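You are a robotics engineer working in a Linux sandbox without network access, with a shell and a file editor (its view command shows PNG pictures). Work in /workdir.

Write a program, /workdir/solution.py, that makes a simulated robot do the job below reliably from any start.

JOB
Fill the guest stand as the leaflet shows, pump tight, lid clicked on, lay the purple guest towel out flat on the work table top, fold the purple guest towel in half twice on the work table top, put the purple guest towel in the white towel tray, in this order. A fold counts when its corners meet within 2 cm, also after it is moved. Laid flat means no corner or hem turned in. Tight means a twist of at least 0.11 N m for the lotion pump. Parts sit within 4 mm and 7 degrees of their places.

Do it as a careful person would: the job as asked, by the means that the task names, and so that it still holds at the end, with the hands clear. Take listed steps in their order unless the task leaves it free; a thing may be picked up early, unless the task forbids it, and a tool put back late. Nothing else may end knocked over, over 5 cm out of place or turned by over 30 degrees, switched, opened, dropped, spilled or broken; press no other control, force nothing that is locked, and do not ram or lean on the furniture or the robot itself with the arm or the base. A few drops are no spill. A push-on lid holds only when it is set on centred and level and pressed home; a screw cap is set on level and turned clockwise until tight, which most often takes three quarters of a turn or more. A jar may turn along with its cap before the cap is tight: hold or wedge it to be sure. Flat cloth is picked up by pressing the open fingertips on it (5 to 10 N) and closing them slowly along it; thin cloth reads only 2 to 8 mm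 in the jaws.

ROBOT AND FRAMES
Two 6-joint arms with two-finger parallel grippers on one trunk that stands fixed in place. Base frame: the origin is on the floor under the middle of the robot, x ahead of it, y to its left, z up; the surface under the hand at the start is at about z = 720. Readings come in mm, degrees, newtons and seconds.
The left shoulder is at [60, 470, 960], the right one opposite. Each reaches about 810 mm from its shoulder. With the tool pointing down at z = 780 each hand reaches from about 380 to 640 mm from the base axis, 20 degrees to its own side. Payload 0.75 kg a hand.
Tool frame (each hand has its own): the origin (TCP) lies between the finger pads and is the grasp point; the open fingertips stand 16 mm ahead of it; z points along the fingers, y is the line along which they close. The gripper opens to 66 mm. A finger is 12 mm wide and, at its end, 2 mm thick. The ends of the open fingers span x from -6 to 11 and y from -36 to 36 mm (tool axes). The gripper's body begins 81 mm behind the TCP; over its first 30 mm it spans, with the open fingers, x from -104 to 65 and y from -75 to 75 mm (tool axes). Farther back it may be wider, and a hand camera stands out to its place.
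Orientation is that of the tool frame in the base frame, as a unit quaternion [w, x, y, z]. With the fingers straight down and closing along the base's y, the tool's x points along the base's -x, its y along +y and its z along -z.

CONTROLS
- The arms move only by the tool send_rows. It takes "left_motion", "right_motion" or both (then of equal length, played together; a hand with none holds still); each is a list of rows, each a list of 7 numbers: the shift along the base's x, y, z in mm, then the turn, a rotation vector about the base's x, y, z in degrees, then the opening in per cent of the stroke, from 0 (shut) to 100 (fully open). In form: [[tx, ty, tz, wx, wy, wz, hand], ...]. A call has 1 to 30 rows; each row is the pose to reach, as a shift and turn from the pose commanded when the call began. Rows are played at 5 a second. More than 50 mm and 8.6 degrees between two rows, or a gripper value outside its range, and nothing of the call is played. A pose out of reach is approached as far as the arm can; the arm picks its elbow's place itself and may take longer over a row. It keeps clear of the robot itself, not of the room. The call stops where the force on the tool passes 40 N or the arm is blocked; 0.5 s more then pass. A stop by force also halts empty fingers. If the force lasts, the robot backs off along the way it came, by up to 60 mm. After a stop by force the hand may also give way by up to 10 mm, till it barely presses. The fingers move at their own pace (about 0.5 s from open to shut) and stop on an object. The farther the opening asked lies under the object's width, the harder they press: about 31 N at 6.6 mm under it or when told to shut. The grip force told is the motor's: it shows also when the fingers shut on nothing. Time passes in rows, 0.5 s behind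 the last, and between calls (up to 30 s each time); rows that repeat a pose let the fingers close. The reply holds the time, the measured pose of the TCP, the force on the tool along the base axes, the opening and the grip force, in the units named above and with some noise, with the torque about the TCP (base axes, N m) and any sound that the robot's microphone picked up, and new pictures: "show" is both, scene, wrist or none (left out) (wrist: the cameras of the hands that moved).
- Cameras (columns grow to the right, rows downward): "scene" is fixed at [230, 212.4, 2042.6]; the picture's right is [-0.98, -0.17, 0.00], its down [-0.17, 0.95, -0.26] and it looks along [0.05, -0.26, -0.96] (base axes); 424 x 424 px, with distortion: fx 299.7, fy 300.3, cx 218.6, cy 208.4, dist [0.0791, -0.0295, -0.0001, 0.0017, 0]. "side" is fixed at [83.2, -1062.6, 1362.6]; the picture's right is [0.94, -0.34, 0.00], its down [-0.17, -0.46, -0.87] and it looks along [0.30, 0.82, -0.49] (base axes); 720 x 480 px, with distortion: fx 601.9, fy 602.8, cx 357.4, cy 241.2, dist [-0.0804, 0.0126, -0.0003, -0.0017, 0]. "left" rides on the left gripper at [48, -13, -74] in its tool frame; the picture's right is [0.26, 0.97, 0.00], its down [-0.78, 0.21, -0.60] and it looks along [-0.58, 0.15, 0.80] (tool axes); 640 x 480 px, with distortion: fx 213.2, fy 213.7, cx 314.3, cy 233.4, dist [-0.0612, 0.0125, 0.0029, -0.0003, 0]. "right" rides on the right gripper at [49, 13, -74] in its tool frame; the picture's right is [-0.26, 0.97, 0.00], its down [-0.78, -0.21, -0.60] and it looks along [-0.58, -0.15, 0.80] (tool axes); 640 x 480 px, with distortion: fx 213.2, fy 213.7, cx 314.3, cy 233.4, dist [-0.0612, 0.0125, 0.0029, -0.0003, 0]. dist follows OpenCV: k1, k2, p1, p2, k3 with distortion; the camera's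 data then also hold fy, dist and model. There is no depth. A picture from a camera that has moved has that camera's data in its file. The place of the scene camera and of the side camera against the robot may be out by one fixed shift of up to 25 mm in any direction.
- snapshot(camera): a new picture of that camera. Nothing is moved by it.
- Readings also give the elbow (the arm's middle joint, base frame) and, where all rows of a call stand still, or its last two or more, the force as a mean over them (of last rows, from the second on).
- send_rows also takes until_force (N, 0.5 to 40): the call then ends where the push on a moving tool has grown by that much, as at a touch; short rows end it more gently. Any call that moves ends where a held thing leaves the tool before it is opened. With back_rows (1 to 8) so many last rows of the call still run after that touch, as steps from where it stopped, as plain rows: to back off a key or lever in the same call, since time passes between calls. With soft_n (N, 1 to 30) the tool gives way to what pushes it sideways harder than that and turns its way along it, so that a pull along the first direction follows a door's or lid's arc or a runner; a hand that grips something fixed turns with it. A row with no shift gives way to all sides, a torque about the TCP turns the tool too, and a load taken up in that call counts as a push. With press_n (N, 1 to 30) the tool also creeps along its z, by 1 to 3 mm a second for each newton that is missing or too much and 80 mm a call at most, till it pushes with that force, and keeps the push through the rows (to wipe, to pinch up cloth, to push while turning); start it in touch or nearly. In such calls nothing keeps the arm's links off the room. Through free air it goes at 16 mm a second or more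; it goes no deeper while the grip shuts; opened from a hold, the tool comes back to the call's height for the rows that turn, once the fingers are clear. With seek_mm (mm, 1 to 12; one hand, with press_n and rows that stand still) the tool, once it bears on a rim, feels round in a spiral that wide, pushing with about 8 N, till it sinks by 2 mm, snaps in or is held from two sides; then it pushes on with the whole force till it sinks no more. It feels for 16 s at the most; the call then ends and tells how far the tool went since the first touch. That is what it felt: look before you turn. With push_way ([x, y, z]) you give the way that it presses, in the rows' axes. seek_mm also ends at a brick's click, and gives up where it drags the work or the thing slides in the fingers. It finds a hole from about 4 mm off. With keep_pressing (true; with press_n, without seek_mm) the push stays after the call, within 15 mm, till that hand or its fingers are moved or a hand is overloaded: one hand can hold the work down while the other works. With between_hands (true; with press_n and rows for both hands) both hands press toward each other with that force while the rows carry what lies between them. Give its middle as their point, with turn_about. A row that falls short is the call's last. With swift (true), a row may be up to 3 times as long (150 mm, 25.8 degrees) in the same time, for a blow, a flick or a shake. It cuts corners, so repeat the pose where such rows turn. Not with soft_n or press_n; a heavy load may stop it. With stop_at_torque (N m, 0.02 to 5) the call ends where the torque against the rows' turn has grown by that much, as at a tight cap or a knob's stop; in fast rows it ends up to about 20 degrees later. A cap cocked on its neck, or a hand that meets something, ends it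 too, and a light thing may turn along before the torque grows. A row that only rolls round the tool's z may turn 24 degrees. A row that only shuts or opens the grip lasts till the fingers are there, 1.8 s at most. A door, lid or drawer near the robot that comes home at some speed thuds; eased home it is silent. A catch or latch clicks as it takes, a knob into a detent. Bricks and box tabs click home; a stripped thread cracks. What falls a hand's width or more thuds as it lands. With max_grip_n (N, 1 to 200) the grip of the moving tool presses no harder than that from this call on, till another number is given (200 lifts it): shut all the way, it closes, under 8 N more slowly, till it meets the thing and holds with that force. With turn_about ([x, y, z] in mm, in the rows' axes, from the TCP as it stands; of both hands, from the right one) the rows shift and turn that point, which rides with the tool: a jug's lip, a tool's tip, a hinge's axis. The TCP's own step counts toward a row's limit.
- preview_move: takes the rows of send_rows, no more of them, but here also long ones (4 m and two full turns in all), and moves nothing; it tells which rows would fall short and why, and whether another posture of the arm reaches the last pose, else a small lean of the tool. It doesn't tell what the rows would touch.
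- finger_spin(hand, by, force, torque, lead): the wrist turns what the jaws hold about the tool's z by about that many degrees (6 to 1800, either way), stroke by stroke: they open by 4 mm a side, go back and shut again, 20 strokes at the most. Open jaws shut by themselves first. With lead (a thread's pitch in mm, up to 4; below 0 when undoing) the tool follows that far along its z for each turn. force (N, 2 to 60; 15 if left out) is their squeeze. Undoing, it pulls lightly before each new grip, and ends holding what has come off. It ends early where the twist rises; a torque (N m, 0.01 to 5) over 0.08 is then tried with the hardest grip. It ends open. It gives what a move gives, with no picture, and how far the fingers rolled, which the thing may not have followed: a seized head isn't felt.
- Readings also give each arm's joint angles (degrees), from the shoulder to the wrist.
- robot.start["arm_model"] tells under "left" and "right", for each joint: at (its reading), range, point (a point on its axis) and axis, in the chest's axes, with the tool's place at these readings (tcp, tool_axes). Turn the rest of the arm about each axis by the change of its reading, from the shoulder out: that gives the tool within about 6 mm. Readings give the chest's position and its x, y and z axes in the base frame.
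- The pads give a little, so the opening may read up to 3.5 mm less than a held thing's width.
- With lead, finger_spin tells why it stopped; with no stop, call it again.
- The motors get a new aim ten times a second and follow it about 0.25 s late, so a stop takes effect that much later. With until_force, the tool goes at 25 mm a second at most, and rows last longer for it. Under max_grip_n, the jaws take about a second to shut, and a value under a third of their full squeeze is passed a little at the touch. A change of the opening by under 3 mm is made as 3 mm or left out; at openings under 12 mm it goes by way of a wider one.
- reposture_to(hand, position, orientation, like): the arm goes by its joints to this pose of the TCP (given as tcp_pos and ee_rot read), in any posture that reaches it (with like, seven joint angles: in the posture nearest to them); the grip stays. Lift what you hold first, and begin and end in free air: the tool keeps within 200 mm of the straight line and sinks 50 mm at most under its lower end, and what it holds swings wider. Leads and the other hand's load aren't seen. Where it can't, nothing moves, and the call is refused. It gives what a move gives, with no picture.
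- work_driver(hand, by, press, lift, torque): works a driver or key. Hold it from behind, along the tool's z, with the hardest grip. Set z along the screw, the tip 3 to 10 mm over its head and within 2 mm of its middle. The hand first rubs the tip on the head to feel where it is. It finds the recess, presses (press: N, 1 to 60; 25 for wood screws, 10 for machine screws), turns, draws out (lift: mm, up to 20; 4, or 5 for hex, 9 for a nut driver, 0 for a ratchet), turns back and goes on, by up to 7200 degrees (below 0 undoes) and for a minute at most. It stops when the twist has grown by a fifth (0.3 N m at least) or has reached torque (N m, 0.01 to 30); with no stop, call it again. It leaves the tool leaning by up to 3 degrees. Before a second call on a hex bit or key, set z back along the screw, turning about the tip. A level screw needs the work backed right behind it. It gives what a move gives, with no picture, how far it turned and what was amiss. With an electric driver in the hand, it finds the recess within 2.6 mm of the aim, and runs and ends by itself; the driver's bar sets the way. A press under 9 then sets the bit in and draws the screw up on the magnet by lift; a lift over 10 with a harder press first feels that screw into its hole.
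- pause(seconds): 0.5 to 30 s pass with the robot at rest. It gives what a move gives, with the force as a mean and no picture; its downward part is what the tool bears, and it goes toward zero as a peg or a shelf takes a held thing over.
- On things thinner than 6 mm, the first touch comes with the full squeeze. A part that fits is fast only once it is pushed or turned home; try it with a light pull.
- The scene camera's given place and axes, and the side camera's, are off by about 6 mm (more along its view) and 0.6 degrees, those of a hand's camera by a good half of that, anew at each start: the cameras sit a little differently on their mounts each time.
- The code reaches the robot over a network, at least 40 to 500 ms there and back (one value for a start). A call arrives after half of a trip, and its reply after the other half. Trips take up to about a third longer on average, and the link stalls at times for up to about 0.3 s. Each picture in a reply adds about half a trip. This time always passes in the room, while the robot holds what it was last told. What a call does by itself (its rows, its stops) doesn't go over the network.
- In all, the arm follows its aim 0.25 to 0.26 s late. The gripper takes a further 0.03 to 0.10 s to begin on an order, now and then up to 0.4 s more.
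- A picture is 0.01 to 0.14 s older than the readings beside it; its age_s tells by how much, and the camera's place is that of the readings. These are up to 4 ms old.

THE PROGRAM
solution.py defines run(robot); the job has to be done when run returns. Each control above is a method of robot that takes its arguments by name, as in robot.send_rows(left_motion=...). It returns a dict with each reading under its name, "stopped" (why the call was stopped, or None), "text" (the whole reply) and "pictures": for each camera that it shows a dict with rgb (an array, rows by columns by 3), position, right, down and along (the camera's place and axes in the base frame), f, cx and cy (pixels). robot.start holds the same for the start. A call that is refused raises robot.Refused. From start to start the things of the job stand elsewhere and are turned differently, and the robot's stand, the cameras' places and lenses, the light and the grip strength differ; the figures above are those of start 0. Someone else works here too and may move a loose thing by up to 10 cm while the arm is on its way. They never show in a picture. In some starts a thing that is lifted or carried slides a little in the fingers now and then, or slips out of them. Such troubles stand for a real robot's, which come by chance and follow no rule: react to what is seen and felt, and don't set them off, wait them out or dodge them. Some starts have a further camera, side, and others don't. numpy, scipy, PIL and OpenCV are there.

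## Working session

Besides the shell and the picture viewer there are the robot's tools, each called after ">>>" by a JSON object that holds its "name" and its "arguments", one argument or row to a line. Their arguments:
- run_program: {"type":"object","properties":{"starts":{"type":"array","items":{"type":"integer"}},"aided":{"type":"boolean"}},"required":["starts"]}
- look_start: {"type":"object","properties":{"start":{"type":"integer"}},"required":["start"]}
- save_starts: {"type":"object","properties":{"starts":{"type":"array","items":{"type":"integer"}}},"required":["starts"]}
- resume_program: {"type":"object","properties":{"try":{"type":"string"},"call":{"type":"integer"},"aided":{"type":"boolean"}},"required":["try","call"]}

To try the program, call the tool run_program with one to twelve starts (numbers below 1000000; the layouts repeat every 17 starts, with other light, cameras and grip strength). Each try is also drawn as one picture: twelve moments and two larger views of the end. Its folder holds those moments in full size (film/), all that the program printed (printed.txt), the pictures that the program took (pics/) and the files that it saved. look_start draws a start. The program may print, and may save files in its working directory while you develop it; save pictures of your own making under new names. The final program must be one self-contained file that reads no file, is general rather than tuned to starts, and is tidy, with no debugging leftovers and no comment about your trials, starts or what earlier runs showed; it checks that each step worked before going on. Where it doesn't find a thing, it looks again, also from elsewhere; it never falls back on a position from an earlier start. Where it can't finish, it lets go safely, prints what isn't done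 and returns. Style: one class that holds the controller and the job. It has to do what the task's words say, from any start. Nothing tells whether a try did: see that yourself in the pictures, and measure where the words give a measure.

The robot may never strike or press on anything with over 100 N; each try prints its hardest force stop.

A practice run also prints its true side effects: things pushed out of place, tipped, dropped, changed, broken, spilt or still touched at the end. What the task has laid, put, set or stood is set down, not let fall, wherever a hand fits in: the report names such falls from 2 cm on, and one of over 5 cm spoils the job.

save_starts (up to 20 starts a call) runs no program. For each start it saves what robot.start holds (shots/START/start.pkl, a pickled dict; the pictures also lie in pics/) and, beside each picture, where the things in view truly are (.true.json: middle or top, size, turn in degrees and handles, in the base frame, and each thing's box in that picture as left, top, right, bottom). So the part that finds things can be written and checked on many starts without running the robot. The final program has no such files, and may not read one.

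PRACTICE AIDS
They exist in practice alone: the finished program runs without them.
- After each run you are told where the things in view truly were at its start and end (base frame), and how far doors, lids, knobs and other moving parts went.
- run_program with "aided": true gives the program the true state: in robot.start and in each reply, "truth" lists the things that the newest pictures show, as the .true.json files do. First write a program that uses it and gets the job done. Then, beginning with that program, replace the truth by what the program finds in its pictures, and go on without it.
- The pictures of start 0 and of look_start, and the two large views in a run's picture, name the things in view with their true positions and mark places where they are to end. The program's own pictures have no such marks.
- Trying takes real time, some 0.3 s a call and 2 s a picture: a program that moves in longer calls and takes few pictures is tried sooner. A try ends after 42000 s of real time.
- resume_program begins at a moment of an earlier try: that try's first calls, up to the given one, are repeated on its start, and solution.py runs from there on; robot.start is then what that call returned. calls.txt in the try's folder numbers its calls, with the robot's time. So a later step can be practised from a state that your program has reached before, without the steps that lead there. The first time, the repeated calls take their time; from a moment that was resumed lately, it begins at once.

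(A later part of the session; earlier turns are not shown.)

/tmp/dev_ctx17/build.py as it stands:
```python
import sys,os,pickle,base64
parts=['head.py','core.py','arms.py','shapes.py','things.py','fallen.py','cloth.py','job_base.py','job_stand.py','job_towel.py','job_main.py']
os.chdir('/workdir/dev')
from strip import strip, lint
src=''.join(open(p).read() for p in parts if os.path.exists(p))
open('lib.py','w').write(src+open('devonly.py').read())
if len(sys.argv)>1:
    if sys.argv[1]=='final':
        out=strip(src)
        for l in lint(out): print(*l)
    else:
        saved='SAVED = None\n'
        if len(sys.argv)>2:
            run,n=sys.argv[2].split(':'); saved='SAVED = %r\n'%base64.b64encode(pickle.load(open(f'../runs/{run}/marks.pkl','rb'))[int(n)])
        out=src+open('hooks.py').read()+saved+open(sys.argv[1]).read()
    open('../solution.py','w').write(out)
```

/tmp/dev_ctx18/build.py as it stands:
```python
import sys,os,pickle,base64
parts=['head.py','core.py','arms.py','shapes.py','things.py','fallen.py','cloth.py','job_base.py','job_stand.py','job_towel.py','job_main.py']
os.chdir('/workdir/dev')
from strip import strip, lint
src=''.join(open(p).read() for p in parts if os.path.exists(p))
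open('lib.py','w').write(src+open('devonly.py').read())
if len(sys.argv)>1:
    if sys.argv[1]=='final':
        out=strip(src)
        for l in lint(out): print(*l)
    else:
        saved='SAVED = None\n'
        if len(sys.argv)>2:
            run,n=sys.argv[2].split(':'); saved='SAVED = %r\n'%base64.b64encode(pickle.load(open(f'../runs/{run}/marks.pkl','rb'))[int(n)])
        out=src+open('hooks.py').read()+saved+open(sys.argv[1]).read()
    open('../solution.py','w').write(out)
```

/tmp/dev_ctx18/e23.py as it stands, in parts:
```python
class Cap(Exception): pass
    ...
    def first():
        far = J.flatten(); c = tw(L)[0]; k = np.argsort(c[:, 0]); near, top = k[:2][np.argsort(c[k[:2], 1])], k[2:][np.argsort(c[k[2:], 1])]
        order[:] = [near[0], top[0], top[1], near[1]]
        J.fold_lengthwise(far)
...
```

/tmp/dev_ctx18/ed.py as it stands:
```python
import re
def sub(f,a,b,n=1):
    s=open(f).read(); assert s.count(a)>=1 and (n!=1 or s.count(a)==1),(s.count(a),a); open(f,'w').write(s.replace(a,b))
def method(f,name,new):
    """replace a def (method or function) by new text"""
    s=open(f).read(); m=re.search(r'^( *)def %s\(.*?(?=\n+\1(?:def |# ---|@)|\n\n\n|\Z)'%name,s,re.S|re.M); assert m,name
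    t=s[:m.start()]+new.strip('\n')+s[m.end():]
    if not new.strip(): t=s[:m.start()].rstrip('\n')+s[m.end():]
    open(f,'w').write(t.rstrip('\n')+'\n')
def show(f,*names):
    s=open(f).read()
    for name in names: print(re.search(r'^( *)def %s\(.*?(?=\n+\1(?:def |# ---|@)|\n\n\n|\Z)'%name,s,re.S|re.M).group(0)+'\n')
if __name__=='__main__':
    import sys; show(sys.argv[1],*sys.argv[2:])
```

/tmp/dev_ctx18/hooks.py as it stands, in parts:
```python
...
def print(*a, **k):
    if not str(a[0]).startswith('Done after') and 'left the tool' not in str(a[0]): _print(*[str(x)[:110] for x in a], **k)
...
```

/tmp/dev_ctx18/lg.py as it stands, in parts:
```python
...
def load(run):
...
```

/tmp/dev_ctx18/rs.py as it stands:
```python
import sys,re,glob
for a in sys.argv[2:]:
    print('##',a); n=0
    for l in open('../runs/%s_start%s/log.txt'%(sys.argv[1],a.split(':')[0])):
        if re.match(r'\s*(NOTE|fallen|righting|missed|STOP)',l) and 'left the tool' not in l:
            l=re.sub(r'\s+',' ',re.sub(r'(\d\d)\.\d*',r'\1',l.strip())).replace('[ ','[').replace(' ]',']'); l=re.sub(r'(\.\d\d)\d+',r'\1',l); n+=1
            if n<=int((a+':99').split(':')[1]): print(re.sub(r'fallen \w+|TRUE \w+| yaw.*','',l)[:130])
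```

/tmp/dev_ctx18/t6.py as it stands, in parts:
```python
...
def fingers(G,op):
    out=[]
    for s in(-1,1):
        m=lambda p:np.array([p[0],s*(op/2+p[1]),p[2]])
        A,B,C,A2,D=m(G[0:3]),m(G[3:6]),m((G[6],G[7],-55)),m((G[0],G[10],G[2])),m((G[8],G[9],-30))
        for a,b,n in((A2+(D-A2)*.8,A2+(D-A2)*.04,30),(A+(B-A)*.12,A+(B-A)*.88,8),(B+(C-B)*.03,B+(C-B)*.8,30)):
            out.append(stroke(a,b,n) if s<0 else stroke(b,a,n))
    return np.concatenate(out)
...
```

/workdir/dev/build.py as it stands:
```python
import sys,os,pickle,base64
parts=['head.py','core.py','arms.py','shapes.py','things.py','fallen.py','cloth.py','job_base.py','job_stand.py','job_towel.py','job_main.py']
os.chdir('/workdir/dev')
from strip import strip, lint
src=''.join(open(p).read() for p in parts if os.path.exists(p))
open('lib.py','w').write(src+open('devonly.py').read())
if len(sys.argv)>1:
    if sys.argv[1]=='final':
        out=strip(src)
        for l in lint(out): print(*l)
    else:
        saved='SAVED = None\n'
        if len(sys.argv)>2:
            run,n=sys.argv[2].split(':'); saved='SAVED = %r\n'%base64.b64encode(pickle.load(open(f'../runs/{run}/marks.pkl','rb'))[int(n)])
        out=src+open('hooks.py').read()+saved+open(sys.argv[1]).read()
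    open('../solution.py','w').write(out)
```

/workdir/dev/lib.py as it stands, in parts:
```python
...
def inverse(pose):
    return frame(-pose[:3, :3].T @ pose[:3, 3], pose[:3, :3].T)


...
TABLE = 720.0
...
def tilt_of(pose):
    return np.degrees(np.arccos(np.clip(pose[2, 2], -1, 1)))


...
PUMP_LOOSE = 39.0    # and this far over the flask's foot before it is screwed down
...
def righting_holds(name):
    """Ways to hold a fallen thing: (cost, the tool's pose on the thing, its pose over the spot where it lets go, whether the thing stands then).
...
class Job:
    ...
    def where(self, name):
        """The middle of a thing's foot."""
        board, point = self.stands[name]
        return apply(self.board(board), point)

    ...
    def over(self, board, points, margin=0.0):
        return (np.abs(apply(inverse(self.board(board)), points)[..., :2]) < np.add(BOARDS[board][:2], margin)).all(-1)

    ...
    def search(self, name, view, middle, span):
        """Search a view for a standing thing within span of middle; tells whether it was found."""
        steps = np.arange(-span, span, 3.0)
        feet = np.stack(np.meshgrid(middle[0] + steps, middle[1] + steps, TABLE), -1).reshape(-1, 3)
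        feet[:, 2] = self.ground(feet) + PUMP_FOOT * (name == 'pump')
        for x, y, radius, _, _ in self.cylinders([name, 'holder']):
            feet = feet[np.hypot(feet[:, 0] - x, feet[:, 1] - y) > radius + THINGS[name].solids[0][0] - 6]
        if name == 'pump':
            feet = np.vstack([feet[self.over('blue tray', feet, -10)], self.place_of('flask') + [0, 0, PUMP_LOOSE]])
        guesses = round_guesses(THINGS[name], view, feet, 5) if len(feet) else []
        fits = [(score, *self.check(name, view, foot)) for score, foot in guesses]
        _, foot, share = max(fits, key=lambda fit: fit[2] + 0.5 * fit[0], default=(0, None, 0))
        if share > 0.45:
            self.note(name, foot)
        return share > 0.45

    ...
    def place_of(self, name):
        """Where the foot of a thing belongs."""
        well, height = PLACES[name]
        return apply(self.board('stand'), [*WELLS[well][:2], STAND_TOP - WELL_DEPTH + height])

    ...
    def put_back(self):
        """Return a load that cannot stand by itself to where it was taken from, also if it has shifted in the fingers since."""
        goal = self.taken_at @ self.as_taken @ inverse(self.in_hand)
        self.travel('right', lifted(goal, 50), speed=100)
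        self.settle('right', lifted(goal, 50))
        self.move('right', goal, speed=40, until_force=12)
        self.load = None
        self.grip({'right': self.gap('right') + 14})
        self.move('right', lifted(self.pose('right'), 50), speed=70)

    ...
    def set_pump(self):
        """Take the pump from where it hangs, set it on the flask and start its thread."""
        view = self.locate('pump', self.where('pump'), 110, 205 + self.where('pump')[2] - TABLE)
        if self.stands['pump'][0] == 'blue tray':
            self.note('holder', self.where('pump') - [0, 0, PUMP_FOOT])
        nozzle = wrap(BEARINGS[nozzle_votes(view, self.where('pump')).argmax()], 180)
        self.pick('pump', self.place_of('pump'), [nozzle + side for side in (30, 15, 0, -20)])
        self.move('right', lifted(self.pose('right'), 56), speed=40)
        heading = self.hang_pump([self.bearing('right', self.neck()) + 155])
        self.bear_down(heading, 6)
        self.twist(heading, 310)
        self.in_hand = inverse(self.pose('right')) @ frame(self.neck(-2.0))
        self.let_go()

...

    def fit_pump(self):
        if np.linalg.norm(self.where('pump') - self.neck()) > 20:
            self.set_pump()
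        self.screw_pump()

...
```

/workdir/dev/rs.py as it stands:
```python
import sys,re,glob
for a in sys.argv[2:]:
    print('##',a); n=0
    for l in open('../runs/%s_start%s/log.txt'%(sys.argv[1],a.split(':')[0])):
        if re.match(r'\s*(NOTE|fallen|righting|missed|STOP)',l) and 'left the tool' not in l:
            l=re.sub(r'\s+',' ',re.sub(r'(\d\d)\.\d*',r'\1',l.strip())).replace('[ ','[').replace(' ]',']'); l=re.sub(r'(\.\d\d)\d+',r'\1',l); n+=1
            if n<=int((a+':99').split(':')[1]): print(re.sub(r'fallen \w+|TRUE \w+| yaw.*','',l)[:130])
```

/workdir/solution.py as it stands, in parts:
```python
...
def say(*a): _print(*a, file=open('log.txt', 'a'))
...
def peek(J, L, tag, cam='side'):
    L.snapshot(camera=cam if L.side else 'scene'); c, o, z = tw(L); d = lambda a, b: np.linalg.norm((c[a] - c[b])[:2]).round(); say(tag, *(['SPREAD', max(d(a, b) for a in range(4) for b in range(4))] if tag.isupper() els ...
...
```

>>> {"name": "run_program", "arguments": {
  "starts": [17,19,20,21,22,25,26,28,29,31],
  "aided": true
}}

```text
start 17: the program ran to its end; ended at 487 s after 219 calls; force stops 0; side effects: none; picture: runs/065_start17/film.png
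truly, at the start (base frame, mm): guest stand middle [510.0, -390.0, 745.0], turned -90.0 degrees; round soap dish middle [369.0, -325.0, 739.0], turned -94.0 degrees; round rose soap middle [304.0, -321.0, 736.0], turned -94.0 degrees; tooth mug middle [365.0, -398.0, 763.0], turned -94.0 degrees; guest toothbrush middle [263.0, -408.0, 736.0], turned -4.0 degrees; lotion flask middle [301.0, -378.0, 763.0], turned -94.0 degrees; cotton wool pot middle [302.0, -439.0, 745.0], turned -94.0 degrees; lotion pump middle [351.0, -479.0, 759.0], turned -94.0 degrees; wooden pot lid middle [478.0, -442.0, 756.0], turned -90.0 degrees; purple guest towel middle [426.0, -70.0, 739.0], its own corners [[344.0, 19.0, 724.0], [419.0, -93.0, 723.0], [344.0, -180.0, 723.0], [556.0, -42.0, 723.0]], 30% lying open; work table top top [600.0, -38.0, 720.0], turned -90.0 degrees; guest towel tray top [456.0, 278.0, 725.0], turned -85.0 degrees; toiletries tray middle [317.0, -397.0, 745.0], turned -94.0 degrees; white towel tray middle [456.0, 278.0, 735.0], turned -85.0 degrees
truly, at the end (base frame, mm): guest stand middle [510.0, -390.0, 745.0], turned -90.0 degrees; round soap dish middle [369.0, -325.0, 739.0], turned -94.0 degrees; round rose soap middle [304.0, -321.0, 736.0], turned -94.0 degrees; tooth mug middle [539.0, -393.0, 768.0], turned -95.0 degrees; guest toothbrush middle [263.0, -408.0, 736.0], turned -4.0 degrees; lotion flask middle [541.0, -319.0, 768.0], turned 170.0 degrees; cotton wool pot middle [302.0, -439.0, 745.0], turned -94.0 degrees; lotion pump middle [536.0, -319.0, 795.0], turned -91.0 degrees; wooden pot lid middle [482.0, -441.0, 756.0], turned -89.0 degrees; purple guest towel middle [426.0, -70.0, 739.0], its own corners [[344.0, 19.0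, 724.0], [419.0, -93.0, 723.0], [344.0, -180.0, 723.0], [556.0, -42.0, 723.0]], 30% lying open; work table top top [600.0, -38.0, 720.0], turned -90.0 degrees; guest towel tray top [456.0, 278.0, 725.0], turned -85.0 degrees; toiletries tray middle [317.0, -397.0, 745.0], turned -94.0 degrees; white towel tray middle [456.0, 278.0, 735.0], turned -85.0 degrees; guest stand leaflet middle [872.0, -249.0, 853.0], turned -94.0 degrees
DROPS ['pump']
PUMP DONE

start 19: the program ran to its end; ended at 307 s after 131 calls; force stops 0; side effects: none; picture: runs/065_start19/film.png
truly, at the start (base frame, mm): guest stand middle [510.0, -440.0, 745.0], turned -90.0 degrees; round soap dish middle [373.0, -388.0, 739.0], turned -94.0 degrees; round rose soap middle [308.0, -383.0, 736.0], turned -94.0 degrees; tooth mug middle [369.0, -460.0, 763.0], turned -94.0 degrees; guest toothbrush middle [267.0, -470.0, 736.0], turned -4.0 degrees; lotion flask middle [305.0, -440.0, 763.0], turned -94.0 degrees; cotton wool pot middle [306.0, -501.0, 745.0], turned -94.0 degrees; lotion pump middle [354.0, -542.0, 759.0], turned -94.0 degrees; wooden pot lid middle [478.0, -492.0, 756.0], turned -90.0 degrees; purple guest towel middle [426.0, -120.0, 739.0], its own corners [[344.0, -31.0, 724.0], [419.0, -143.0, 723.0], [344.0, -230.0, 723.0], [556.0, -92.0, 723.0]], 30% lying open; work table top top [600.0, -88.0, 720.0], turned -90.0 degrees; guest towel tray top [414.0, 245.0, 725.0], turned -58.0 degrees; toiletries tray middle [321.0, -459.0, 745.0], turned -94.0 degrees; white towel tray middle [414.0, 245.0, 735.0], turned -58.0 degrees
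truly, at the end (base frame, mm): guest stand middle [510.0, -440.0, 745.0], turned -90.0 degrees; round soap dish middle [373.0, -388.0, 739.0], turned -94.0 degrees; round rose soap middle [308.0, -383.0, 736.0], turned -94.0 degrees; tooth mug middle [539.0, -443.0, 768.0], turned -95.0 degrees; guest toothbrush middle [266.0, -470.0, 736.0], turned -4.0 degrees; lotion flask middle [540.0, -371.0, 768.0], turned -92.0 degrees; cotton wool pot middle [358.0, -489.0, 745.0], turned -94.0 degrees; lotion pump middle [535.0, -370.0, 796.0], turned -94.0 degrees; wooden pot lid middle [478.0, -492.0, 756.0], turned -90.0 degrees; purple guest towel middle [426.0, -120.0, 739.0], its own corners [[344.0, -31.0, 724.0], [419.0, -143.0, 723.0], [344.0, -230.0, 723.0], [556.0, -92.0, 723.0]], 30% lying open; work table top top [600.0, -88.0, 720.0], turned -90.0 degrees; guest towel tray top [414.0, 245.0, 725.0], turned -58.0 degrees; toiletries tray middle [321.0, -459.0, 745.0], turned -94.0 degrees; guest stand leaflet middle [830.0, -292.0, 853.0], turned -97.0 degrees; white towel tray middle [414.0, 245.0, 735.0], turned -58.0 degrees
DROPS ['pump']
PUMP DONE

start 20: the program ran to its end; ended at 345 s after 156 calls; force stops 0; side effects: none; picture: runs/065_start20/film.png
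truly, at the start (base frame, mm): guest stand middle [510.0, -340.0, 745.0], turned -90.0 degrees; round soap dish middle [367.0, -277.0, 739.0], turned -89.0 degrees; round rose soap middle [302.0, -278.0, 736.0], turned -89.0 degrees; tooth mug middle [369.0, -350.0, 763.0], turned -89.0 degrees; guest toothbrush middle [268.0, -369.0, 736.0], turned 1.0 degrees; lotion flask middle [304.0, -335.0, 763.0], turned -89.0 degrees; cotton wool pot middle [310.0, -396.0, 745.0], turned -89.0 degrees; lotion pump middle [362.0, -432.0, 759.0], turned -89.0 degrees; wooden pot lid middle [478.0, -392.0, 756.0], turned -90.0 degrees; purple guest towel middle [426.0, -20.0, 739.0], its own corners [[344.0, 69.0, 724.0], [419.0, -43.0, 723.0], [344.0, -130.0, 723.0], [556.0, 8.0, 723.0]], 30% lying open; work table top top [600.0, 12.0, 720.0], turned -90.0 degrees; guest towel tray top [449.0, 334.0, 725.0], turned -99.0 degrees; toiletries tray middle [321.0, -353.0, 745.0], turned -89.0 degrees; white towel tray middle [449.0, 334.0, 735.0], turned -99.0 degrees
truly, at the end (base frame, mm): guest stand middle [510.0, -340.0, 745.0], turned -90.0 degrees; round soap dish middle [367.0, -277.0, 739.0], turned -89.0 degrees; round rose soap middle [302.0, -278.0, 736.0], turned -89.0 degrees; tooth mug middle [539.0, -342.0, 768.0], turned -89.0 degrees; guest toothbrush middle [268.0, -369.0, 736.0], turned 1.0 degrees; lotion flask middle [539.0, -269.0, 768.0], turned -102.0 degrees; cotton wool pot middle [310.0, -396.0, 745.0], turned -89.0 degrees; lotion pump middle [534.0, -269.0, 796.0], turned -92.0 degrees; wooden pot lid middle [478.0, -392.0, 756.0], turned -90.0 degrees; purple guest towel middle [426.0, -20.0, 739.0], its own corners [[344.0, 69.0, 724.0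], [419.0, -43.0, 723.0], [344.0, -130.0, 723.0], [556.0, 8.0, 723.0]], 30% lying open; work table top top [600.0, 12.0, 720.0], turned -90.0 degrees; guest towel tray top [449.0, 334.0, 725.0], turned -99.0 degrees; toiletries tray middle [321.0, -353.0, 745.0], turned -89.0 degrees; white towel tray middle [449.0, 334.0, 735.0], turned -99.0 degrees; guest stand leaflet middle [865.0, -203.0, 853.0], turned -96.0 degrees
DROPS ['pump']
PUMP DONE

start 21: the program ran to its end; ended at 289 s after 128 calls; force stops 0; side effects: none; picture: runs/065_start21/film.png
truly, at the start (base frame, mm): guest stand middle [460.0, -390.0, 745.0], turned -90.0 degrees; round soap dish middle [309.0, -333.0, 739.0], turned -85.0 degrees; round rose soap middle [244.0, -338.0, 736.0], turned -85.0 degrees; tooth mug middle [316.0, -406.0, 763.0], turned -85.0 degrees; guest toothbrush middle [217.0, -432.0, 736.0], turned 5.0 degrees; lotion flask middle [250.0, -395.0, 763.0], turned -85.0 degrees; cotton wool pot middle [260.0, -455.0, 745.0], turned -85.0 degrees; lotion pump middle [314.0, -488.0, 759.0], turned -85.0 degrees; wooden pot lid middle [428.0, -442.0, 756.0], turned -90.0 degrees; purple guest towel middle [376.0, -70.0, 739.0], its own corners [[294.0, 19.0, 724.0], [369.0, -93.0, 723.0], [294.0, -180.0, 723.0], [506.0, -42.0, 723.0]], 30% lying open; work table top top [550.0, -38.0, 720.0], turned -90.0 degrees; guest towel tray top [352.0, 260.0, 725.0], turned -85.0 degrees; toiletries tray middle [268.0, -412.0, 745.0], turned -85.0 degrees; white towel tray middle [352.0, 260.0, 735.0], turned -85.0 degrees
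truly, at the end (base frame, mm): guest stand middle [461.0, -390.0, 745.0], turned -90.0 degrees; round soap dish middle [309.0, -333.0, 739.0], turned -85.0 degrees; round rose soap middle [244.0, -338.0, 736.0], turned -85.0 degrees; tooth mug middle [490.0, -393.0, 768.0], turned -86.0 degrees; guest toothbrush middle [217.0, -432.0, 736.0], turned 5.0 degrees; lotion flask middle [492.0, -319.0, 768.0], turned -133.0 degrees; cotton wool pot middle [260.0, -455.0, 745.0], turned -85.0 degrees; lotion pump middle [486.0, -319.0, 795.0], turned -91.0 degrees; wooden pot lid middle [428.0, -442.0, 756.0], turned -90.0 degrees; purple guest towel middle [376.0, -70.0, 739.0], its own corners [[294.0, 19.0, 724.0], [369.0, -93.0, 723.0], [294.0, -180.0, 723.0], [506.0, -42.0, 723.0]], 30% lying open; work table top top [550.0, -38.0, 720.0], turned -90.0 degrees; guest towel tray top [352.0, 260.0, 725.0], turned -85.0 degrees; toiletries tray middle [268.0, -412.0, 745.0], turned -85.0 degrees; white towel tray middle [352.0, 260.0, 735.0], turned -85.0 degrees; guest stand leaflet middle [780.0, -200.0, 853.0], turned -102.0 degrees
DROPS ['pump']
PUMP DONE

start 22: the program ran to its end; ended at 699 s after 321 calls; force stops 0; side effects: none; picture: runs/065_start22/film.png
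truly, at the start (base frame, mm): guest stand middle [460.0, -390.0, 745.0], turned -90.0 degrees; round soap dish middle [325.0, -315.0, 739.0], turned -90.0 degrees; round rose soap middle [260.0, -315.0, 736.0], turned -90.0 degrees; tooth mug middle [326.0, -388.0, 763.0], turned -90.0 degrees; guest toothbrush middle [225.0, -406.0, 736.0], turned 0.0 degrees; lotion flask middle [261.0, -372.0, 763.0], turned -90.0 degrees; cotton wool pot middle [266.0, -433.0, 745.0], turned -90.0 degrees; lotion pump middle [318.0, -470.0, 759.0], turned -90.0 degrees; wooden pot lid middle [428.0, -442.0, 756.0], turned -90.0 degrees; purple guest towel middle [376.0, -70.0, 739.0], its own corners [[294.0, 19.0, 724.0], [369.0, -93.0, 723.0], [294.0, -180.0, 723.0], [506.0, -42.0, 723.0]], 30% lying open; work table top top [550.0, -38.0, 720.0], turned -90.0 degrees; guest towel tray top [403.0, 285.0, 725.0], turned -123.0 degrees; toiletries tray middle [278.0, -390.0, 745.0], turned -90.0 degrees; white towel tray middle [403.0, 285.0, 735.0], turned -123.0 degrees
truly, at the end (base frame, mm): guest stand middle [460.0, -390.0, 745.0], turned -90.0 degrees; round soap dish middle [325.0, -315.0, 739.0], turned -90.0 degrees; round rose soap middle [260.0, -315.0, 736.0], turned -90.0 degrees; tooth mug middle [489.0, -392.0, 768.0], turned -140.0 degrees; guest toothbrush middle [225.0, -406.0, 736.0], turned 0.0 degrees; lotion flask middle [491.0, -320.0, 768.0], turned 29.0 degrees; cotton wool pot middle [267.0, -433.0, 745.0], turned -90.0 degrees; lotion pump middle [485.0, -320.0, 796.0], turned -93.0 degrees; wooden pot lid middle [429.0, -442.0, 756.0], turned -90.0 degrees; purple guest towel middle [376.0, -70.0, 739.0], its own corners [[294.0, 19.0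, 724.0], [369.0, -93.0, 723.0], [294.0, -180.0, 723.0], [506.0, -42.0, 723.0]], 30% lying open; work table top top [550.0, -38.0, 720.0], turned -90.0 degrees; guest towel tray top [403.0, 285.0, 725.0], turned -123.0 degrees; toiletries tray middle [278.0, -390.0, 745.0], turned -90.0 degrees; white towel tray middle [403.0, 285.0, 735.0], turned -123.0 degrees; guest stand leaflet middle [822.0, -254.0, 853.0], turned -90.0 degrees
DROPS ['pump']
the pump has tipped in the fingers
the pump was not found
PUMP DONE

start 25: the program ran to its end; ended at 480 s after 208 calls; force stops 0; side effects: none; picture: runs/065_start25/film.png
truly, at the start (base frame, mm): guest stand middle [510.0, -390.0, 745.0], turned -90.0 degrees; round soap dish middle [375.0, -315.0, 739.0], turned -90.0 degrees; round rose soap middle [310.0, -315.0, 736.0], turned -90.0 degrees; tooth mug middle [376.0, -388.0, 763.0], turned -90.0 degrees; guest toothbrush middle [275.0, -406.0, 736.0], turned 0.0 degrees; lotion flask middle [311.0, -372.0, 763.0], turned -90.0 degrees; cotton wool pot middle [316.0, -433.0, 745.0], turned -90.0 degrees; lotion pump middle [368.0, -470.0, 759.0], turned -90.0 degrees; wooden pot lid middle [478.0, -442.0, 756.0], turned -90.0 degrees; purple guest towel middle [426.0, -70.0, 739.0], its own corners [[344.0, 19.0, 724.0], [419.0, -93.0, 723.0], [344.0, -180.0, 723.0], [556.0, -42.0, 723.0]], 30% lying open; work table top top [600.0, -38.0, 720.0], turned -90.0 degrees; guest towel tray top [421.0, 283.0, 725.0], turned -73.0 degrees; toiletries tray middle [328.0, -390.0, 745.0], turned -90.0 degrees; white towel tray middle [421.0, 283.0, 735.0], turned -73.0 degrees
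truly, at the end (base frame, mm): guest stand middle [510.0, -390.0, 745.0], turned -90.0 degrees; round soap dish middle [375.0, -315.0, 739.0], turned -90.0 degrees; round rose soap middle [310.0, -315.0, 736.0], turned -90.0 degrees; tooth mug middle [539.0, -392.0, 768.0], turned -90.0 degrees; guest toothbrush middle [275.0, -405.0, 736.0], turned 0.0 degrees; lotion flask middle [539.0, -320.0, 768.0], turned 129.0 degrees; cotton wool pot middle [316.0, -433.0, 745.0], turned -90.0 degrees; lotion pump middle [534.0, -320.0, 795.0], turned -92.0 degrees; wooden pot lid middle [478.0, -442.0, 756.0], turned -90.0 degrees; purple guest towel middle [426.0, -70.0, 739.0], its own corners [[344.0, 19.0, 724.0], [419.0, -93.0, 723.0], [344.0, -180.0, 723.0], [556.0, -42.0, 723.0]], 30% lying open; work table top top [600.0, -38.0, 720.0], turned -90.0 degrees; guest towel tray top [421.0, 283.0, 725.0], turned -73.0 degrees; toiletries tray middle [328.0, -390.0, 745.0], turned -90.0 degrees; white towel tray middle [421.0, 283.0, 735.0], turned -73.0 degrees; guest stand leaflet middle [853.0, -234.0, 853.0], turned -83.0 degrees
DROPS ['pump']
PUMP DONE

start 26: the program ran to its end; ended at 297 s after 139 calls; force stops 0; side effects: none; picture: runs/065_start26/film.png
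truly, at the start (base frame, mm): guest stand middle [510.0, -390.0, 745.0], turned -90.0 degrees; round soap dish middle [366.0, -333.0, 739.0], turned -91.0 degrees; round rose soap middle [301.0, -332.0, 736.0], turned -91.0 degrees; tooth mug middle [366.0, -406.0, 763.0], turned -91.0 degrees; guest toothbrush middle [265.0, -422.0, 736.0], turned -1.0 degrees; lotion flask middle [301.0, -389.0, 763.0], turned -91.0 degrees; cotton wool pot middle [305.0, -450.0, 745.0], turned -91.0 degrees; lotion pump middle [356.0, -488.0, 759.0], turned -91.0 degrees; wooden pot lid middle [478.0, -442.0, 756.0], turned -90.0 degrees; purple guest towel middle [426.0, -70.0, 739.0], its own corners [[344.0, 19.0, 724.0], [419.0, -93.0, 723.0], [344.0, -180.0, 723.0], [556.0, -42.0, 723.0]], 30% lying open; work table top top [600.0, -38.0, 720.0], turned -90.0 degrees; guest towel tray top [431.0, 292.0, 725.0], turned -78.0 degrees; toiletries tray middle [318.0, -407.0, 745.0], turned -91.0 degrees; white towel tray middle [431.0, 292.0, 735.0], turned -78.0 degrees; damp guest towel middle [452.0, -822.0, 775.0], its own corners [[543.0, -791.0, 763.0], [444.0, -736.0, 763.0], [294.0, -914.0, 763.0], [549.0, -928.0, 764.0]], 49% lying open
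truly, at the end (base frame, mm): guest stand middle [510.0, -390.0, 745.0], turned -90.0 degrees; round soap dish middle [366.0, -333.0, 739.0], turned -91.0 degrees; round rose soap middle [301.0, -332.0, 736.0], turned -91.0 degrees; tooth mug middle [538.0, -392.0, 768.0], turned -92.0 degrees; guest toothbrush middle [264.0, -422.0, 736.0], turned -1.0 degrees; lotion flask middle [541.0, -321.0, 768.0], turned 18.0 degrees; cotton wool pot middle [305.0, -450.0, 745.0], turned -91.0 degrees; lotion pump middle [535.0, -320.0, 796.0], turned -96.0 degrees; wooden pot lid middle [478.0, -442.0, 756.0], turned -90.0 degrees; purple guest towel middle [426.0, -70.0, 739.0], its own corners [[344.0, 19.0, 724.0], [419.0, -93.0, 723.0], [344.0, -180.0, 723.0], [556.0, -42.0, 723.0]], 30% lying open; work table top top [600.0, -38.0, 720.0], turned -90.0 degrees; guest towel tray top [431.0, 292.0, 725.0], turned -78.0 degrees; toiletries tray middle [317.0, -406.0, 745.0], turned -91.0 degrees; white towel tray middle [431.0, 292.0, 735.0], turned -78.0 degrees; guest stand leaflet middle [860.0, -231.0, 853.0], turned -93.0 degrees
DROPS ['pump']
PUMP DONE

start 28: the program ran to its end; ended at 221 s after 94 calls; force stops 0; side effects: none; picture: runs/065_start28/film.png
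truly, at the start (base frame, mm): guest stand middle [460.0, -390.0, 745.0], turned -90.0 degrees; round soap dish middle [325.0, -315.0, 739.0], turned -90.0 degrees; round rose soap middle [260.0, -315.0, 736.0], turned -90.0 degrees; tooth mug middle [326.0, -388.0, 763.0], turned -90.0 degrees; guest toothbrush middle [225.0, -405.0, 736.0], turned 0.0 degrees; lotion flask middle [261.0, -372.0, 763.0], turned -90.0 degrees; cotton wool pot middle [266.0, -433.0, 745.0], turned -90.0 degrees; lotion pump middle [318.0, -470.0, 759.0], turned -90.0 degrees; wooden pot lid middle [428.0, -442.0, 756.0], turned -90.0 degrees; purple guest towel middle [376.0, -70.0, 739.0], its own corners [[294.0, 19.0, 724.0], [369.0, -93.0, 723.0], [294.0, -180.0, 723.0], [506.0, -42.0, 723.0]], 30% lying open; work table top top [550.0, -38.0, 720.0], turned -90.0 degrees; guest towel tray top [408.0, 295.0, 725.0], turned -93.0 degrees; toiletries tray middle [278.0, -390.0, 745.0], turned -90.0 degrees; white towel tray middle [408.0, 295.0, 735.0], turned -93.0 degrees; damp guest towel middle [403.0, -822.0, 775.0], its own corners [[494.0, -791.0, 763.0], [394.0, -736.0, 763.0], [245.0, -914.0, 763.0], [499.0, -928.0, 764.0]], 49% lying open
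truly, at the end (base frame, mm): guest stand middle [460.0, -390.0, 745.0], turned -90.0 degrees; round soap dish middle [325.0, -315.0, 739.0], turned -90.0 degrees; round rose soap middle [260.0, -315.0, 736.0], turned -90.0 degrees; tooth mug middle [489.0, -393.0, 768.0], turned -90.0 degrees; guest toothbrush middle [222.0, -406.0, 736.0], turned -3.0 degrees; lotion flask middle [490.0, -319.0, 768.0], turned 15.0 degrees; cotton wool pot middle [266.0, -433.0, 745.0], turned -90.0 degrees; lotion pump middle [268.0, -482.0, 740.0], turned 130.0 degrees; wooden pot lid middle [429.0, -442.0, 756.0], turned -90.0 degrees; purple guest towel middle [376.0, -70.0, 739.0], its own corners [[294.0, 19.0, 724.0], [369.0, -93.0, 723.0], [294.0, -180.0, 723.0], [506.0, -42.0, 723.0]], 30% lying open; work table top top [550.0, -38.0, 720.0], turned -90.0 degrees; guest towel tray top [408.0, 295.0, 725.0], turned -93.0 degrees; toiletries tray middle [278.0, -390.0, 745.0], turned -90.0 degrees; white towel tray middle [408.0, 295.0, 735.0], turned -93.0 degrees
DROPS ['pump']
the pump has tipped in the fingers
the right arm was stopped: out of reach
the right arm was stopped: out of reach
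the right arm was stopped: out of reach
the right arm was stopped: out of reach
Given up: a step went wrong again and again. Not done: screw the pump tight onto the flask, turn the nozzle to
the right arm was stopped: out of reach

start 29: the program ran to its end; ended at 254 s after 80 calls; force stops 0; side effects: none; picture: runs/065_start29/film.png
truly, at the start (base frame, mm): guest stand middle [530.0, -392.0, 745.0], turned -93.0 degrees; round soap dish middle [375.0, -315.0, 739.0], turned -90.0 degrees; round rose soap middle [310.0, -315.0, 736.0], turned -90.0 degrees; tooth mug middle [376.0, -388.0, 763.0], turned -90.0 degrees; guest toothbrush middle [275.0, -406.0, 736.0], turned 0.0 degrees; lotion flask middle [311.0, -372.0, 763.0], turned -90.0 degrees; cotton wool pot middle [316.0, -433.0, 745.0], turned -90.0 degrees; lotion pump middle [368.0, -470.0, 759.0], turned -90.0 degrees; wooden pot lid middle [496.0, -442.0, 756.0], turned -93.0 degrees; purple guest towel middle [426.0, -70.0, 739.0], its own corners [[344.0, 19.0, 724.0], [419.0, -93.0, 723.0], [344.0, -180.0, 723.0], [556.0, -42.0, 723.0]], 30% lying open; work table top top [600.0, -38.0, 720.0], turned -90.0 degrees; guest towel tray top [401.0, 290.0, 725.0], turned -101.0 degrees; toiletries tray middle [328.0, -390.0, 745.0], turned -90.0 degrees; white towel tray middle [401.0, 290.0, 735.0], turned -101.0 degrees
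truly, at the end (base frame, mm): guest stand middle [530.0, -392.0, 745.0], turned -93.0 degrees; round soap dish middle [375.0, -315.0, 739.0], turned -90.0 degrees; round rose soap middle [310.0, -315.0, 736.0], turned -90.0 degrees; tooth mug middle [558.0, -396.0, 768.0], turned -90.0 degrees; guest toothbrush middle [275.0, -406.0, 736.0], turned 0.0 degrees; lotion flask middle [565.0, -323.0, 768.0], turned 10.0 degrees; cotton wool pot middle [317.0, -433.0, 745.0], turned -90.0 degrees; lotion pump middle [386.0, -435.0, 757.0], turned 179.0 degrees; wooden pot lid middle [496.0, -442.0, 756.0], turned -93.0 degrees; purple guest towel middle [426.0, -70.0, 739.0], its own corners [[344.0, 19.0, 724.0], [419.0, -93.0, 723.0], [344.0, -180.0, 723.0], [556.0, -42.0, 723.0]], 30% lying open; work table top top [600.0, -38.0, 720.0], turned -90.0 degrees; guest towel tray top [401.0, 290.0, 725.0], turned -101.0 degrees; toiletries tray middle [328.0, -390.0, 745.0], turned -90.0 degrees; white towel tray middle [401.0, 290.0, 735.0], turned -101.0 degrees
DROPS ['pump']
there is no room for the hand
the pump could not be picked up
there is no room for the hand
the pump could not be picked up
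there is no room for the hand
Given up: a step went wrong again and again. Not done: screw the pump tight onto the flask, turn the nozzle to

start 31: the program ran to its end; ended at 336 s after 150 calls; force stops 0; side effects: none; picture: runs/065_start31/film.png
truly, at the start (base frame, mm): guest stand middle [510.0, -390.0, 745.0], turned -90.0 degrees; round soap dish middle [363.0, -325.0, 739.0], turned -87.0 degrees; round rose soap middle [298.0, -328.0, 736.0], turned -87.0 degrees; tooth mug middle [368.0, -398.0, 763.0], turned -87.0 degrees; guest toothbrush middle [268.0, -420.0, 736.0], turned 3.0 degrees; lotion flask middle [302.0, -385.0, 763.0], turned -87.0 degrees; cotton wool pot middle [310.0, -446.0, 745.0], turned -87.0 degrees; lotion pump middle [364.0, -480.0, 759.0], turned -87.0 degrees; wooden pot lid middle [478.0, -442.0, 756.0], turned -90.0 degrees; purple guest towel middle [426.0, -70.0, 739.0], its own corners [[344.0, 19.0, 724.0], [419.0, -93.0, 723.0], [344.0, -180.0, 723.0], [556.0, -42.0, 723.0]], 30% lying open; work table top top [600.0, -38.0, 720.0], turned -90.0 degrees; guest towel tray top [429.0, 293.0, 725.0], turned -103.0 degrees; toiletries tray middle [320.0, -402.0, 745.0], turned -87.0 degrees; white towel tray middle [429.0, 293.0, 735.0], turned -103.0 degrees
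truly, at the end (base frame, mm): guest stand middle [510.0, -390.0, 745.0], turned -90.0 degrees; round soap dish middle [363.0, -325.0, 739.0], turned -87.0 degrees; round rose soap middle [298.0, -328.0, 736.0], turned -87.0 degrees; tooth mug middle [539.0, -393.0, 768.0], turned -87.0 degrees; guest toothbrush middle [268.0, -420.0, 736.0], turned 3.0 degrees; lotion flask middle [541.0, -319.0, 768.0], turned -92.0 degrees; cotton wool pot middle [310.0, -446.0, 745.0], turned -87.0 degrees; lotion pump middle [536.0, -319.0, 796.0], turned -91.0 degrees; wooden pot lid middle [478.0, -442.0, 756.0], turned -90.0 degrees; purple guest towel middle [426.0, -70.0, 739.0], its own corners [[344.0, 19.0, 724.0], [419.0, -93.0, 723.0], [344.0, -180.0, 723.0], [556.0, -42.0, 723.0]], 30% lying open; work table top top [600.0, -38.0, 720.0], turned -90.0 degrees; guest towel tray top [429.0, 293.0, 725.0], turned -103.0 degrees; toiletries tray middle [320.0, -402.0, 745.0], turned -87.0 degrees; white towel tray middle [429.0, 293.0, 735.0], turned -103.0 degrees; guest stand leaflet middle [861.0, -251.0, 853.0], turned -97.0 degrees
DROPS ['pump']
PUMP DONE
```

```bash
cd /workdir/dev && python rs.py 065 28:24 29:14 | cut -c1-230; python - <<'E'
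import pickle,numpy as np
np.set_printoptions(suppress=True,precision=0)
L=pickle.load(open('../runs/065_start28/log.pkl','rb'))
print(type(L),len(L))
for i in range(78,len(L)):
    e=L[i]
    r=e['reply'] if isinstance(e,dict) and 'reply' in e else e[-1]
    t=r.get('text','')
    k=t.find('reach')
    print(i,r.get('right_joint angles'),r.get('right_tcp_pos'),t[max(0,k-40):k+150].replace('\n',' ') if k>=0 else '')
E
```

```text
## 28:24
NOTE DROP pump 7 40
 0.9 [341 -477 724] 65  [-89 -90 -11] tilt 64
 0.83 [342 -477 727] 63 49
righting True 4 65 8 0.77 [0.7 -0.4 -1.2] 50
NOTE the pump has tipped in the fingers 82 186
STOP 84 None ["right hand out of reach, approached as far as the arm can: row 11 (row 11: the arm would meet the robot's body; sho
NOTE the right arm was stopped: out of reach 85 196
STOP 86 None ["right hand out of reach, approached as far as the arm can: row 10 (row 10: the arm would meet the robot's body; sho
NOTE the right arm was stopped: out of reach 87 201
STOP 88 None ["right hand out of reach, approached as far as the arm can: row 10 (row 10: the arm would meet the robot's body; sho
NOTE the right arm was stopped: out of reach 89 207
STOP 90 None ["right hand out of reach, approached as far as the arm can: row 10 (row 10: the arm would meet the robot's body; sho
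NOTE the right arm was stopped: out of reach 91 212
NOTE given up a step went wrong again and again
STOP 92 None ["right hand out of reach, approached as far as the arm can: row 10 (row 10: the arm would meet the robot's body; sho
## 29:14
NOTE DROP pump 9 39
 0.84 [384 -433 787] 178  [-142 -50 5.] tilt 180
 0.84 [383 -433 787] 179 48
NOTE there is no room for the hand 48 128
NOTE the pump could not be picked up 58 163
 0.84 [386 -432 788] 177  [-142 -50 5.] tilt 180
 0.78 [386 -434 786] 178 63
NOTE there is no room for the hand 63 181
NOTE the pump could not be picked up 74 229
 0.79 [386 -425 707] 10  [-142 -50 5.] tilt 180
 0.87 [387 -433 789] 179 79
NOTE there is no room for the hand 79 246
NOTE given up a step went wrong again and again
<class 'dict'> 9
```

```bash
cd /workdir/dev && sed -n '/^def righting_holds/,$p' fallen.py; sed -n '/^RIGHTS/p' fallen.py; python ed.py job_stand.py set_aside open_spot take_load
```

```text
def righting_holds(name):
    """Ways to hold a fallen thing: (cost, the tool's pose on the thing, its pose over the spot where it lets go, whether the thing stands then).

    The hand leans there as far as it can, and the thing does the rest by itself; where it would not, it is laid down again."""
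    solids, body = from_any_side(name).solids, hand_boxes('right', STROKE)[:4]
    radius, foot, top = solids[0]
    for height in np.linspace(foot + 12, top - 12, 3) if top - foot > 30 else [(foot + top) / 2]:
        for slant in range(-150, 151, 5):
            held = PAD - [0, 0, np.abs(turn([0, slant, 0])[2]) @ [radius / 4, 0, min(7, height / 3)]]

            def letting_go(tilt):
                rise = max(turn([0, -tilt, 0])[2] @ [r, 0, height - z] for r, *ends in solids for z in ends)
                return tool_at([0, 0, rise], tool_axes(0, slant - np.sign(slant) * tilt), held)

            for tilt in [*range(0, RIGHTS_ITSELF[name] + 1, 3), 150 if name == 'lid' else 90]:
                lean = slant - np.sign(slant) * tilt
                if -50 <= lean <= 70 and (lowest_of(body, letting_go(tilt)) > 9 or name == 'pump' and not tilt):
                    cost = lean ** 2 / 900 + (30 if tilt >= 90 else 8 * tilt / (RIGHTS_ITSELF[name] + 1))
                    yield cost, tool_at([0, 0, height], tool_axes(0, slant), held), letting_go(tilt), tilt < 90
                    break
RIGHTS_ITSELF = {'mug': 15, 'flask': 18, 'pot': 25, 'dish': 25, 'soap': 40, 'lid': 60, 'pump': 0}    # from this tilt, when let go
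    def set_aside(self, spot):
        """Set the load down on spot as it was when it was taken; if it has tipped since, that levels it."""
        self.in_hand = self.as_taken
        heading = self.carry(spot, 16, headings=ALL_ROUND)
        self.settle('right', self.holding(spot + [0, 0, 8], heading), 2, 2)
        self.lower(self.pressing('right', spot, 3), heading)
        self.let_go()

    def open_spot(self):
        """A spot on the table beside the stand, where a slanting hand has room."""
        return apply(self.board('stand'), [-10, 165, 0])

    def take_load(self, name, in_hand):
        self.load, self.in_hand, self.as_taken, self.taken_at = name, in_hand, in_hand, self.pose('right')
```

```bash
cd /workdir/dev && PYTHONPATH=. python - <<'E'
from ed import sub
sub('fallen.py',"150 if name == 'lid' else 90]:","*LAID_DOWN.get(name, [90])]:")
sub('fallen.py',"# from this tilt, when let go\n","# from this tilt, when let go\nLAID_DOWN = {'lid': [150], 'pump': [90, 130]}    # the tilts at which a thing that is still to be stood up may be let go\n")
sub('fallen.py',"(30 if tilt >= 90 else","(tilt / 3 if tilt >= 90 else")
f='job_stand.py'
sub(f,'''        goal = self.taken_at @ self.as_taken @ inverse(self.in_hand)
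''','''        goal, self.in_hand = self.taken_at @ self.as_taken @ inverse(self.in_hand), self.as_taken
''')
sub(f,'''"""Return a load that cannot stand by itself to where it was taken from, also if it has shifted in the fingers since."""''',
'''"""Return a load that cannot stand by itself to where it was taken from; the first try allows for its shift in the fingers."""''')
sub(f,'''        if name == 'pump':
            feet = np.vstack([feet[self.over('blue tray', feet, -10)], self.place_of('flask') + [0, 0, PUMP_LOOSE]])
''','''        if name == 'pump':
            feet = feet[self.over('blue tray', feet, -10)]
''')
sub(f,"110, 205 + self.where('pump')[2] - TABLE)","110, 212)")
sub(f,'"""Take the pump from where it hangs, set it','"""Take the pump from its holder, set it')
sub(f,'''    def fit_pump(self):
''','''    def fit_pump(self):
        """Screw the pump tight; unless an earlier try has left it on the flask, it is set on first."""
''')
E
grep -n "locate('pump'" /workdir/final_v1.py; python build.py && python - <<'E'
import lib,numpy as np
from lib import *
for n in ('pump','lid','pot'):
    H=list(righting_holds(n)); print(n,len(H),sorted({(round(180-tilt_of(h[1])),round(h[0]),h[3]) for h in H})[-6:])
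E
python build.py final; wc ../solution.py; timeout 280 python dry.py 0 1 2>&1 | tail -2 | cut -c1-200
```

```text
1542:        view = self.locate('pump', self.where('pump'), 110, 210)
pump 61 [(130, 32, False), (135, 32, False), (135, 43, False), (140, 43, False), (145, 44, False), (150, 44, False)]
lid 61 [(125, 51, False), (130, 50, False), (135, 50, False), (140, 50, False), (145, 50, False), (150, 50, False)]
pot 165 [(115, 31, False), (120, 31, False), (125, 31, False), (130, 32, False), (135, 32, False), (140, 33, False)]
unused top []
unused methods ['__init__']
unknown attrs []
fit_mount unused ['c']
  2602  18060 146568 ../solution.py
0 340 brush:j4=85 | pot:L8 | dish:clr-1 | lid:L7
1 345 brush:j4=85 | pot:L8 | dish:clr-1 | lid:L7
```

```bash
cd /workdir/dev && sed -i "s/self.where('pump'), 110, 212)/self.where('pump'), 110, 210)/" job_stand.py && python build.py final && grep -c "say(\|peek(\|truth" ../solution.py; cp ../solution.py ../final_v2.py
```

```text
unused top []
unused methods ['__init__']
unknown attrs []
fit_mount unused ['c']
0
```

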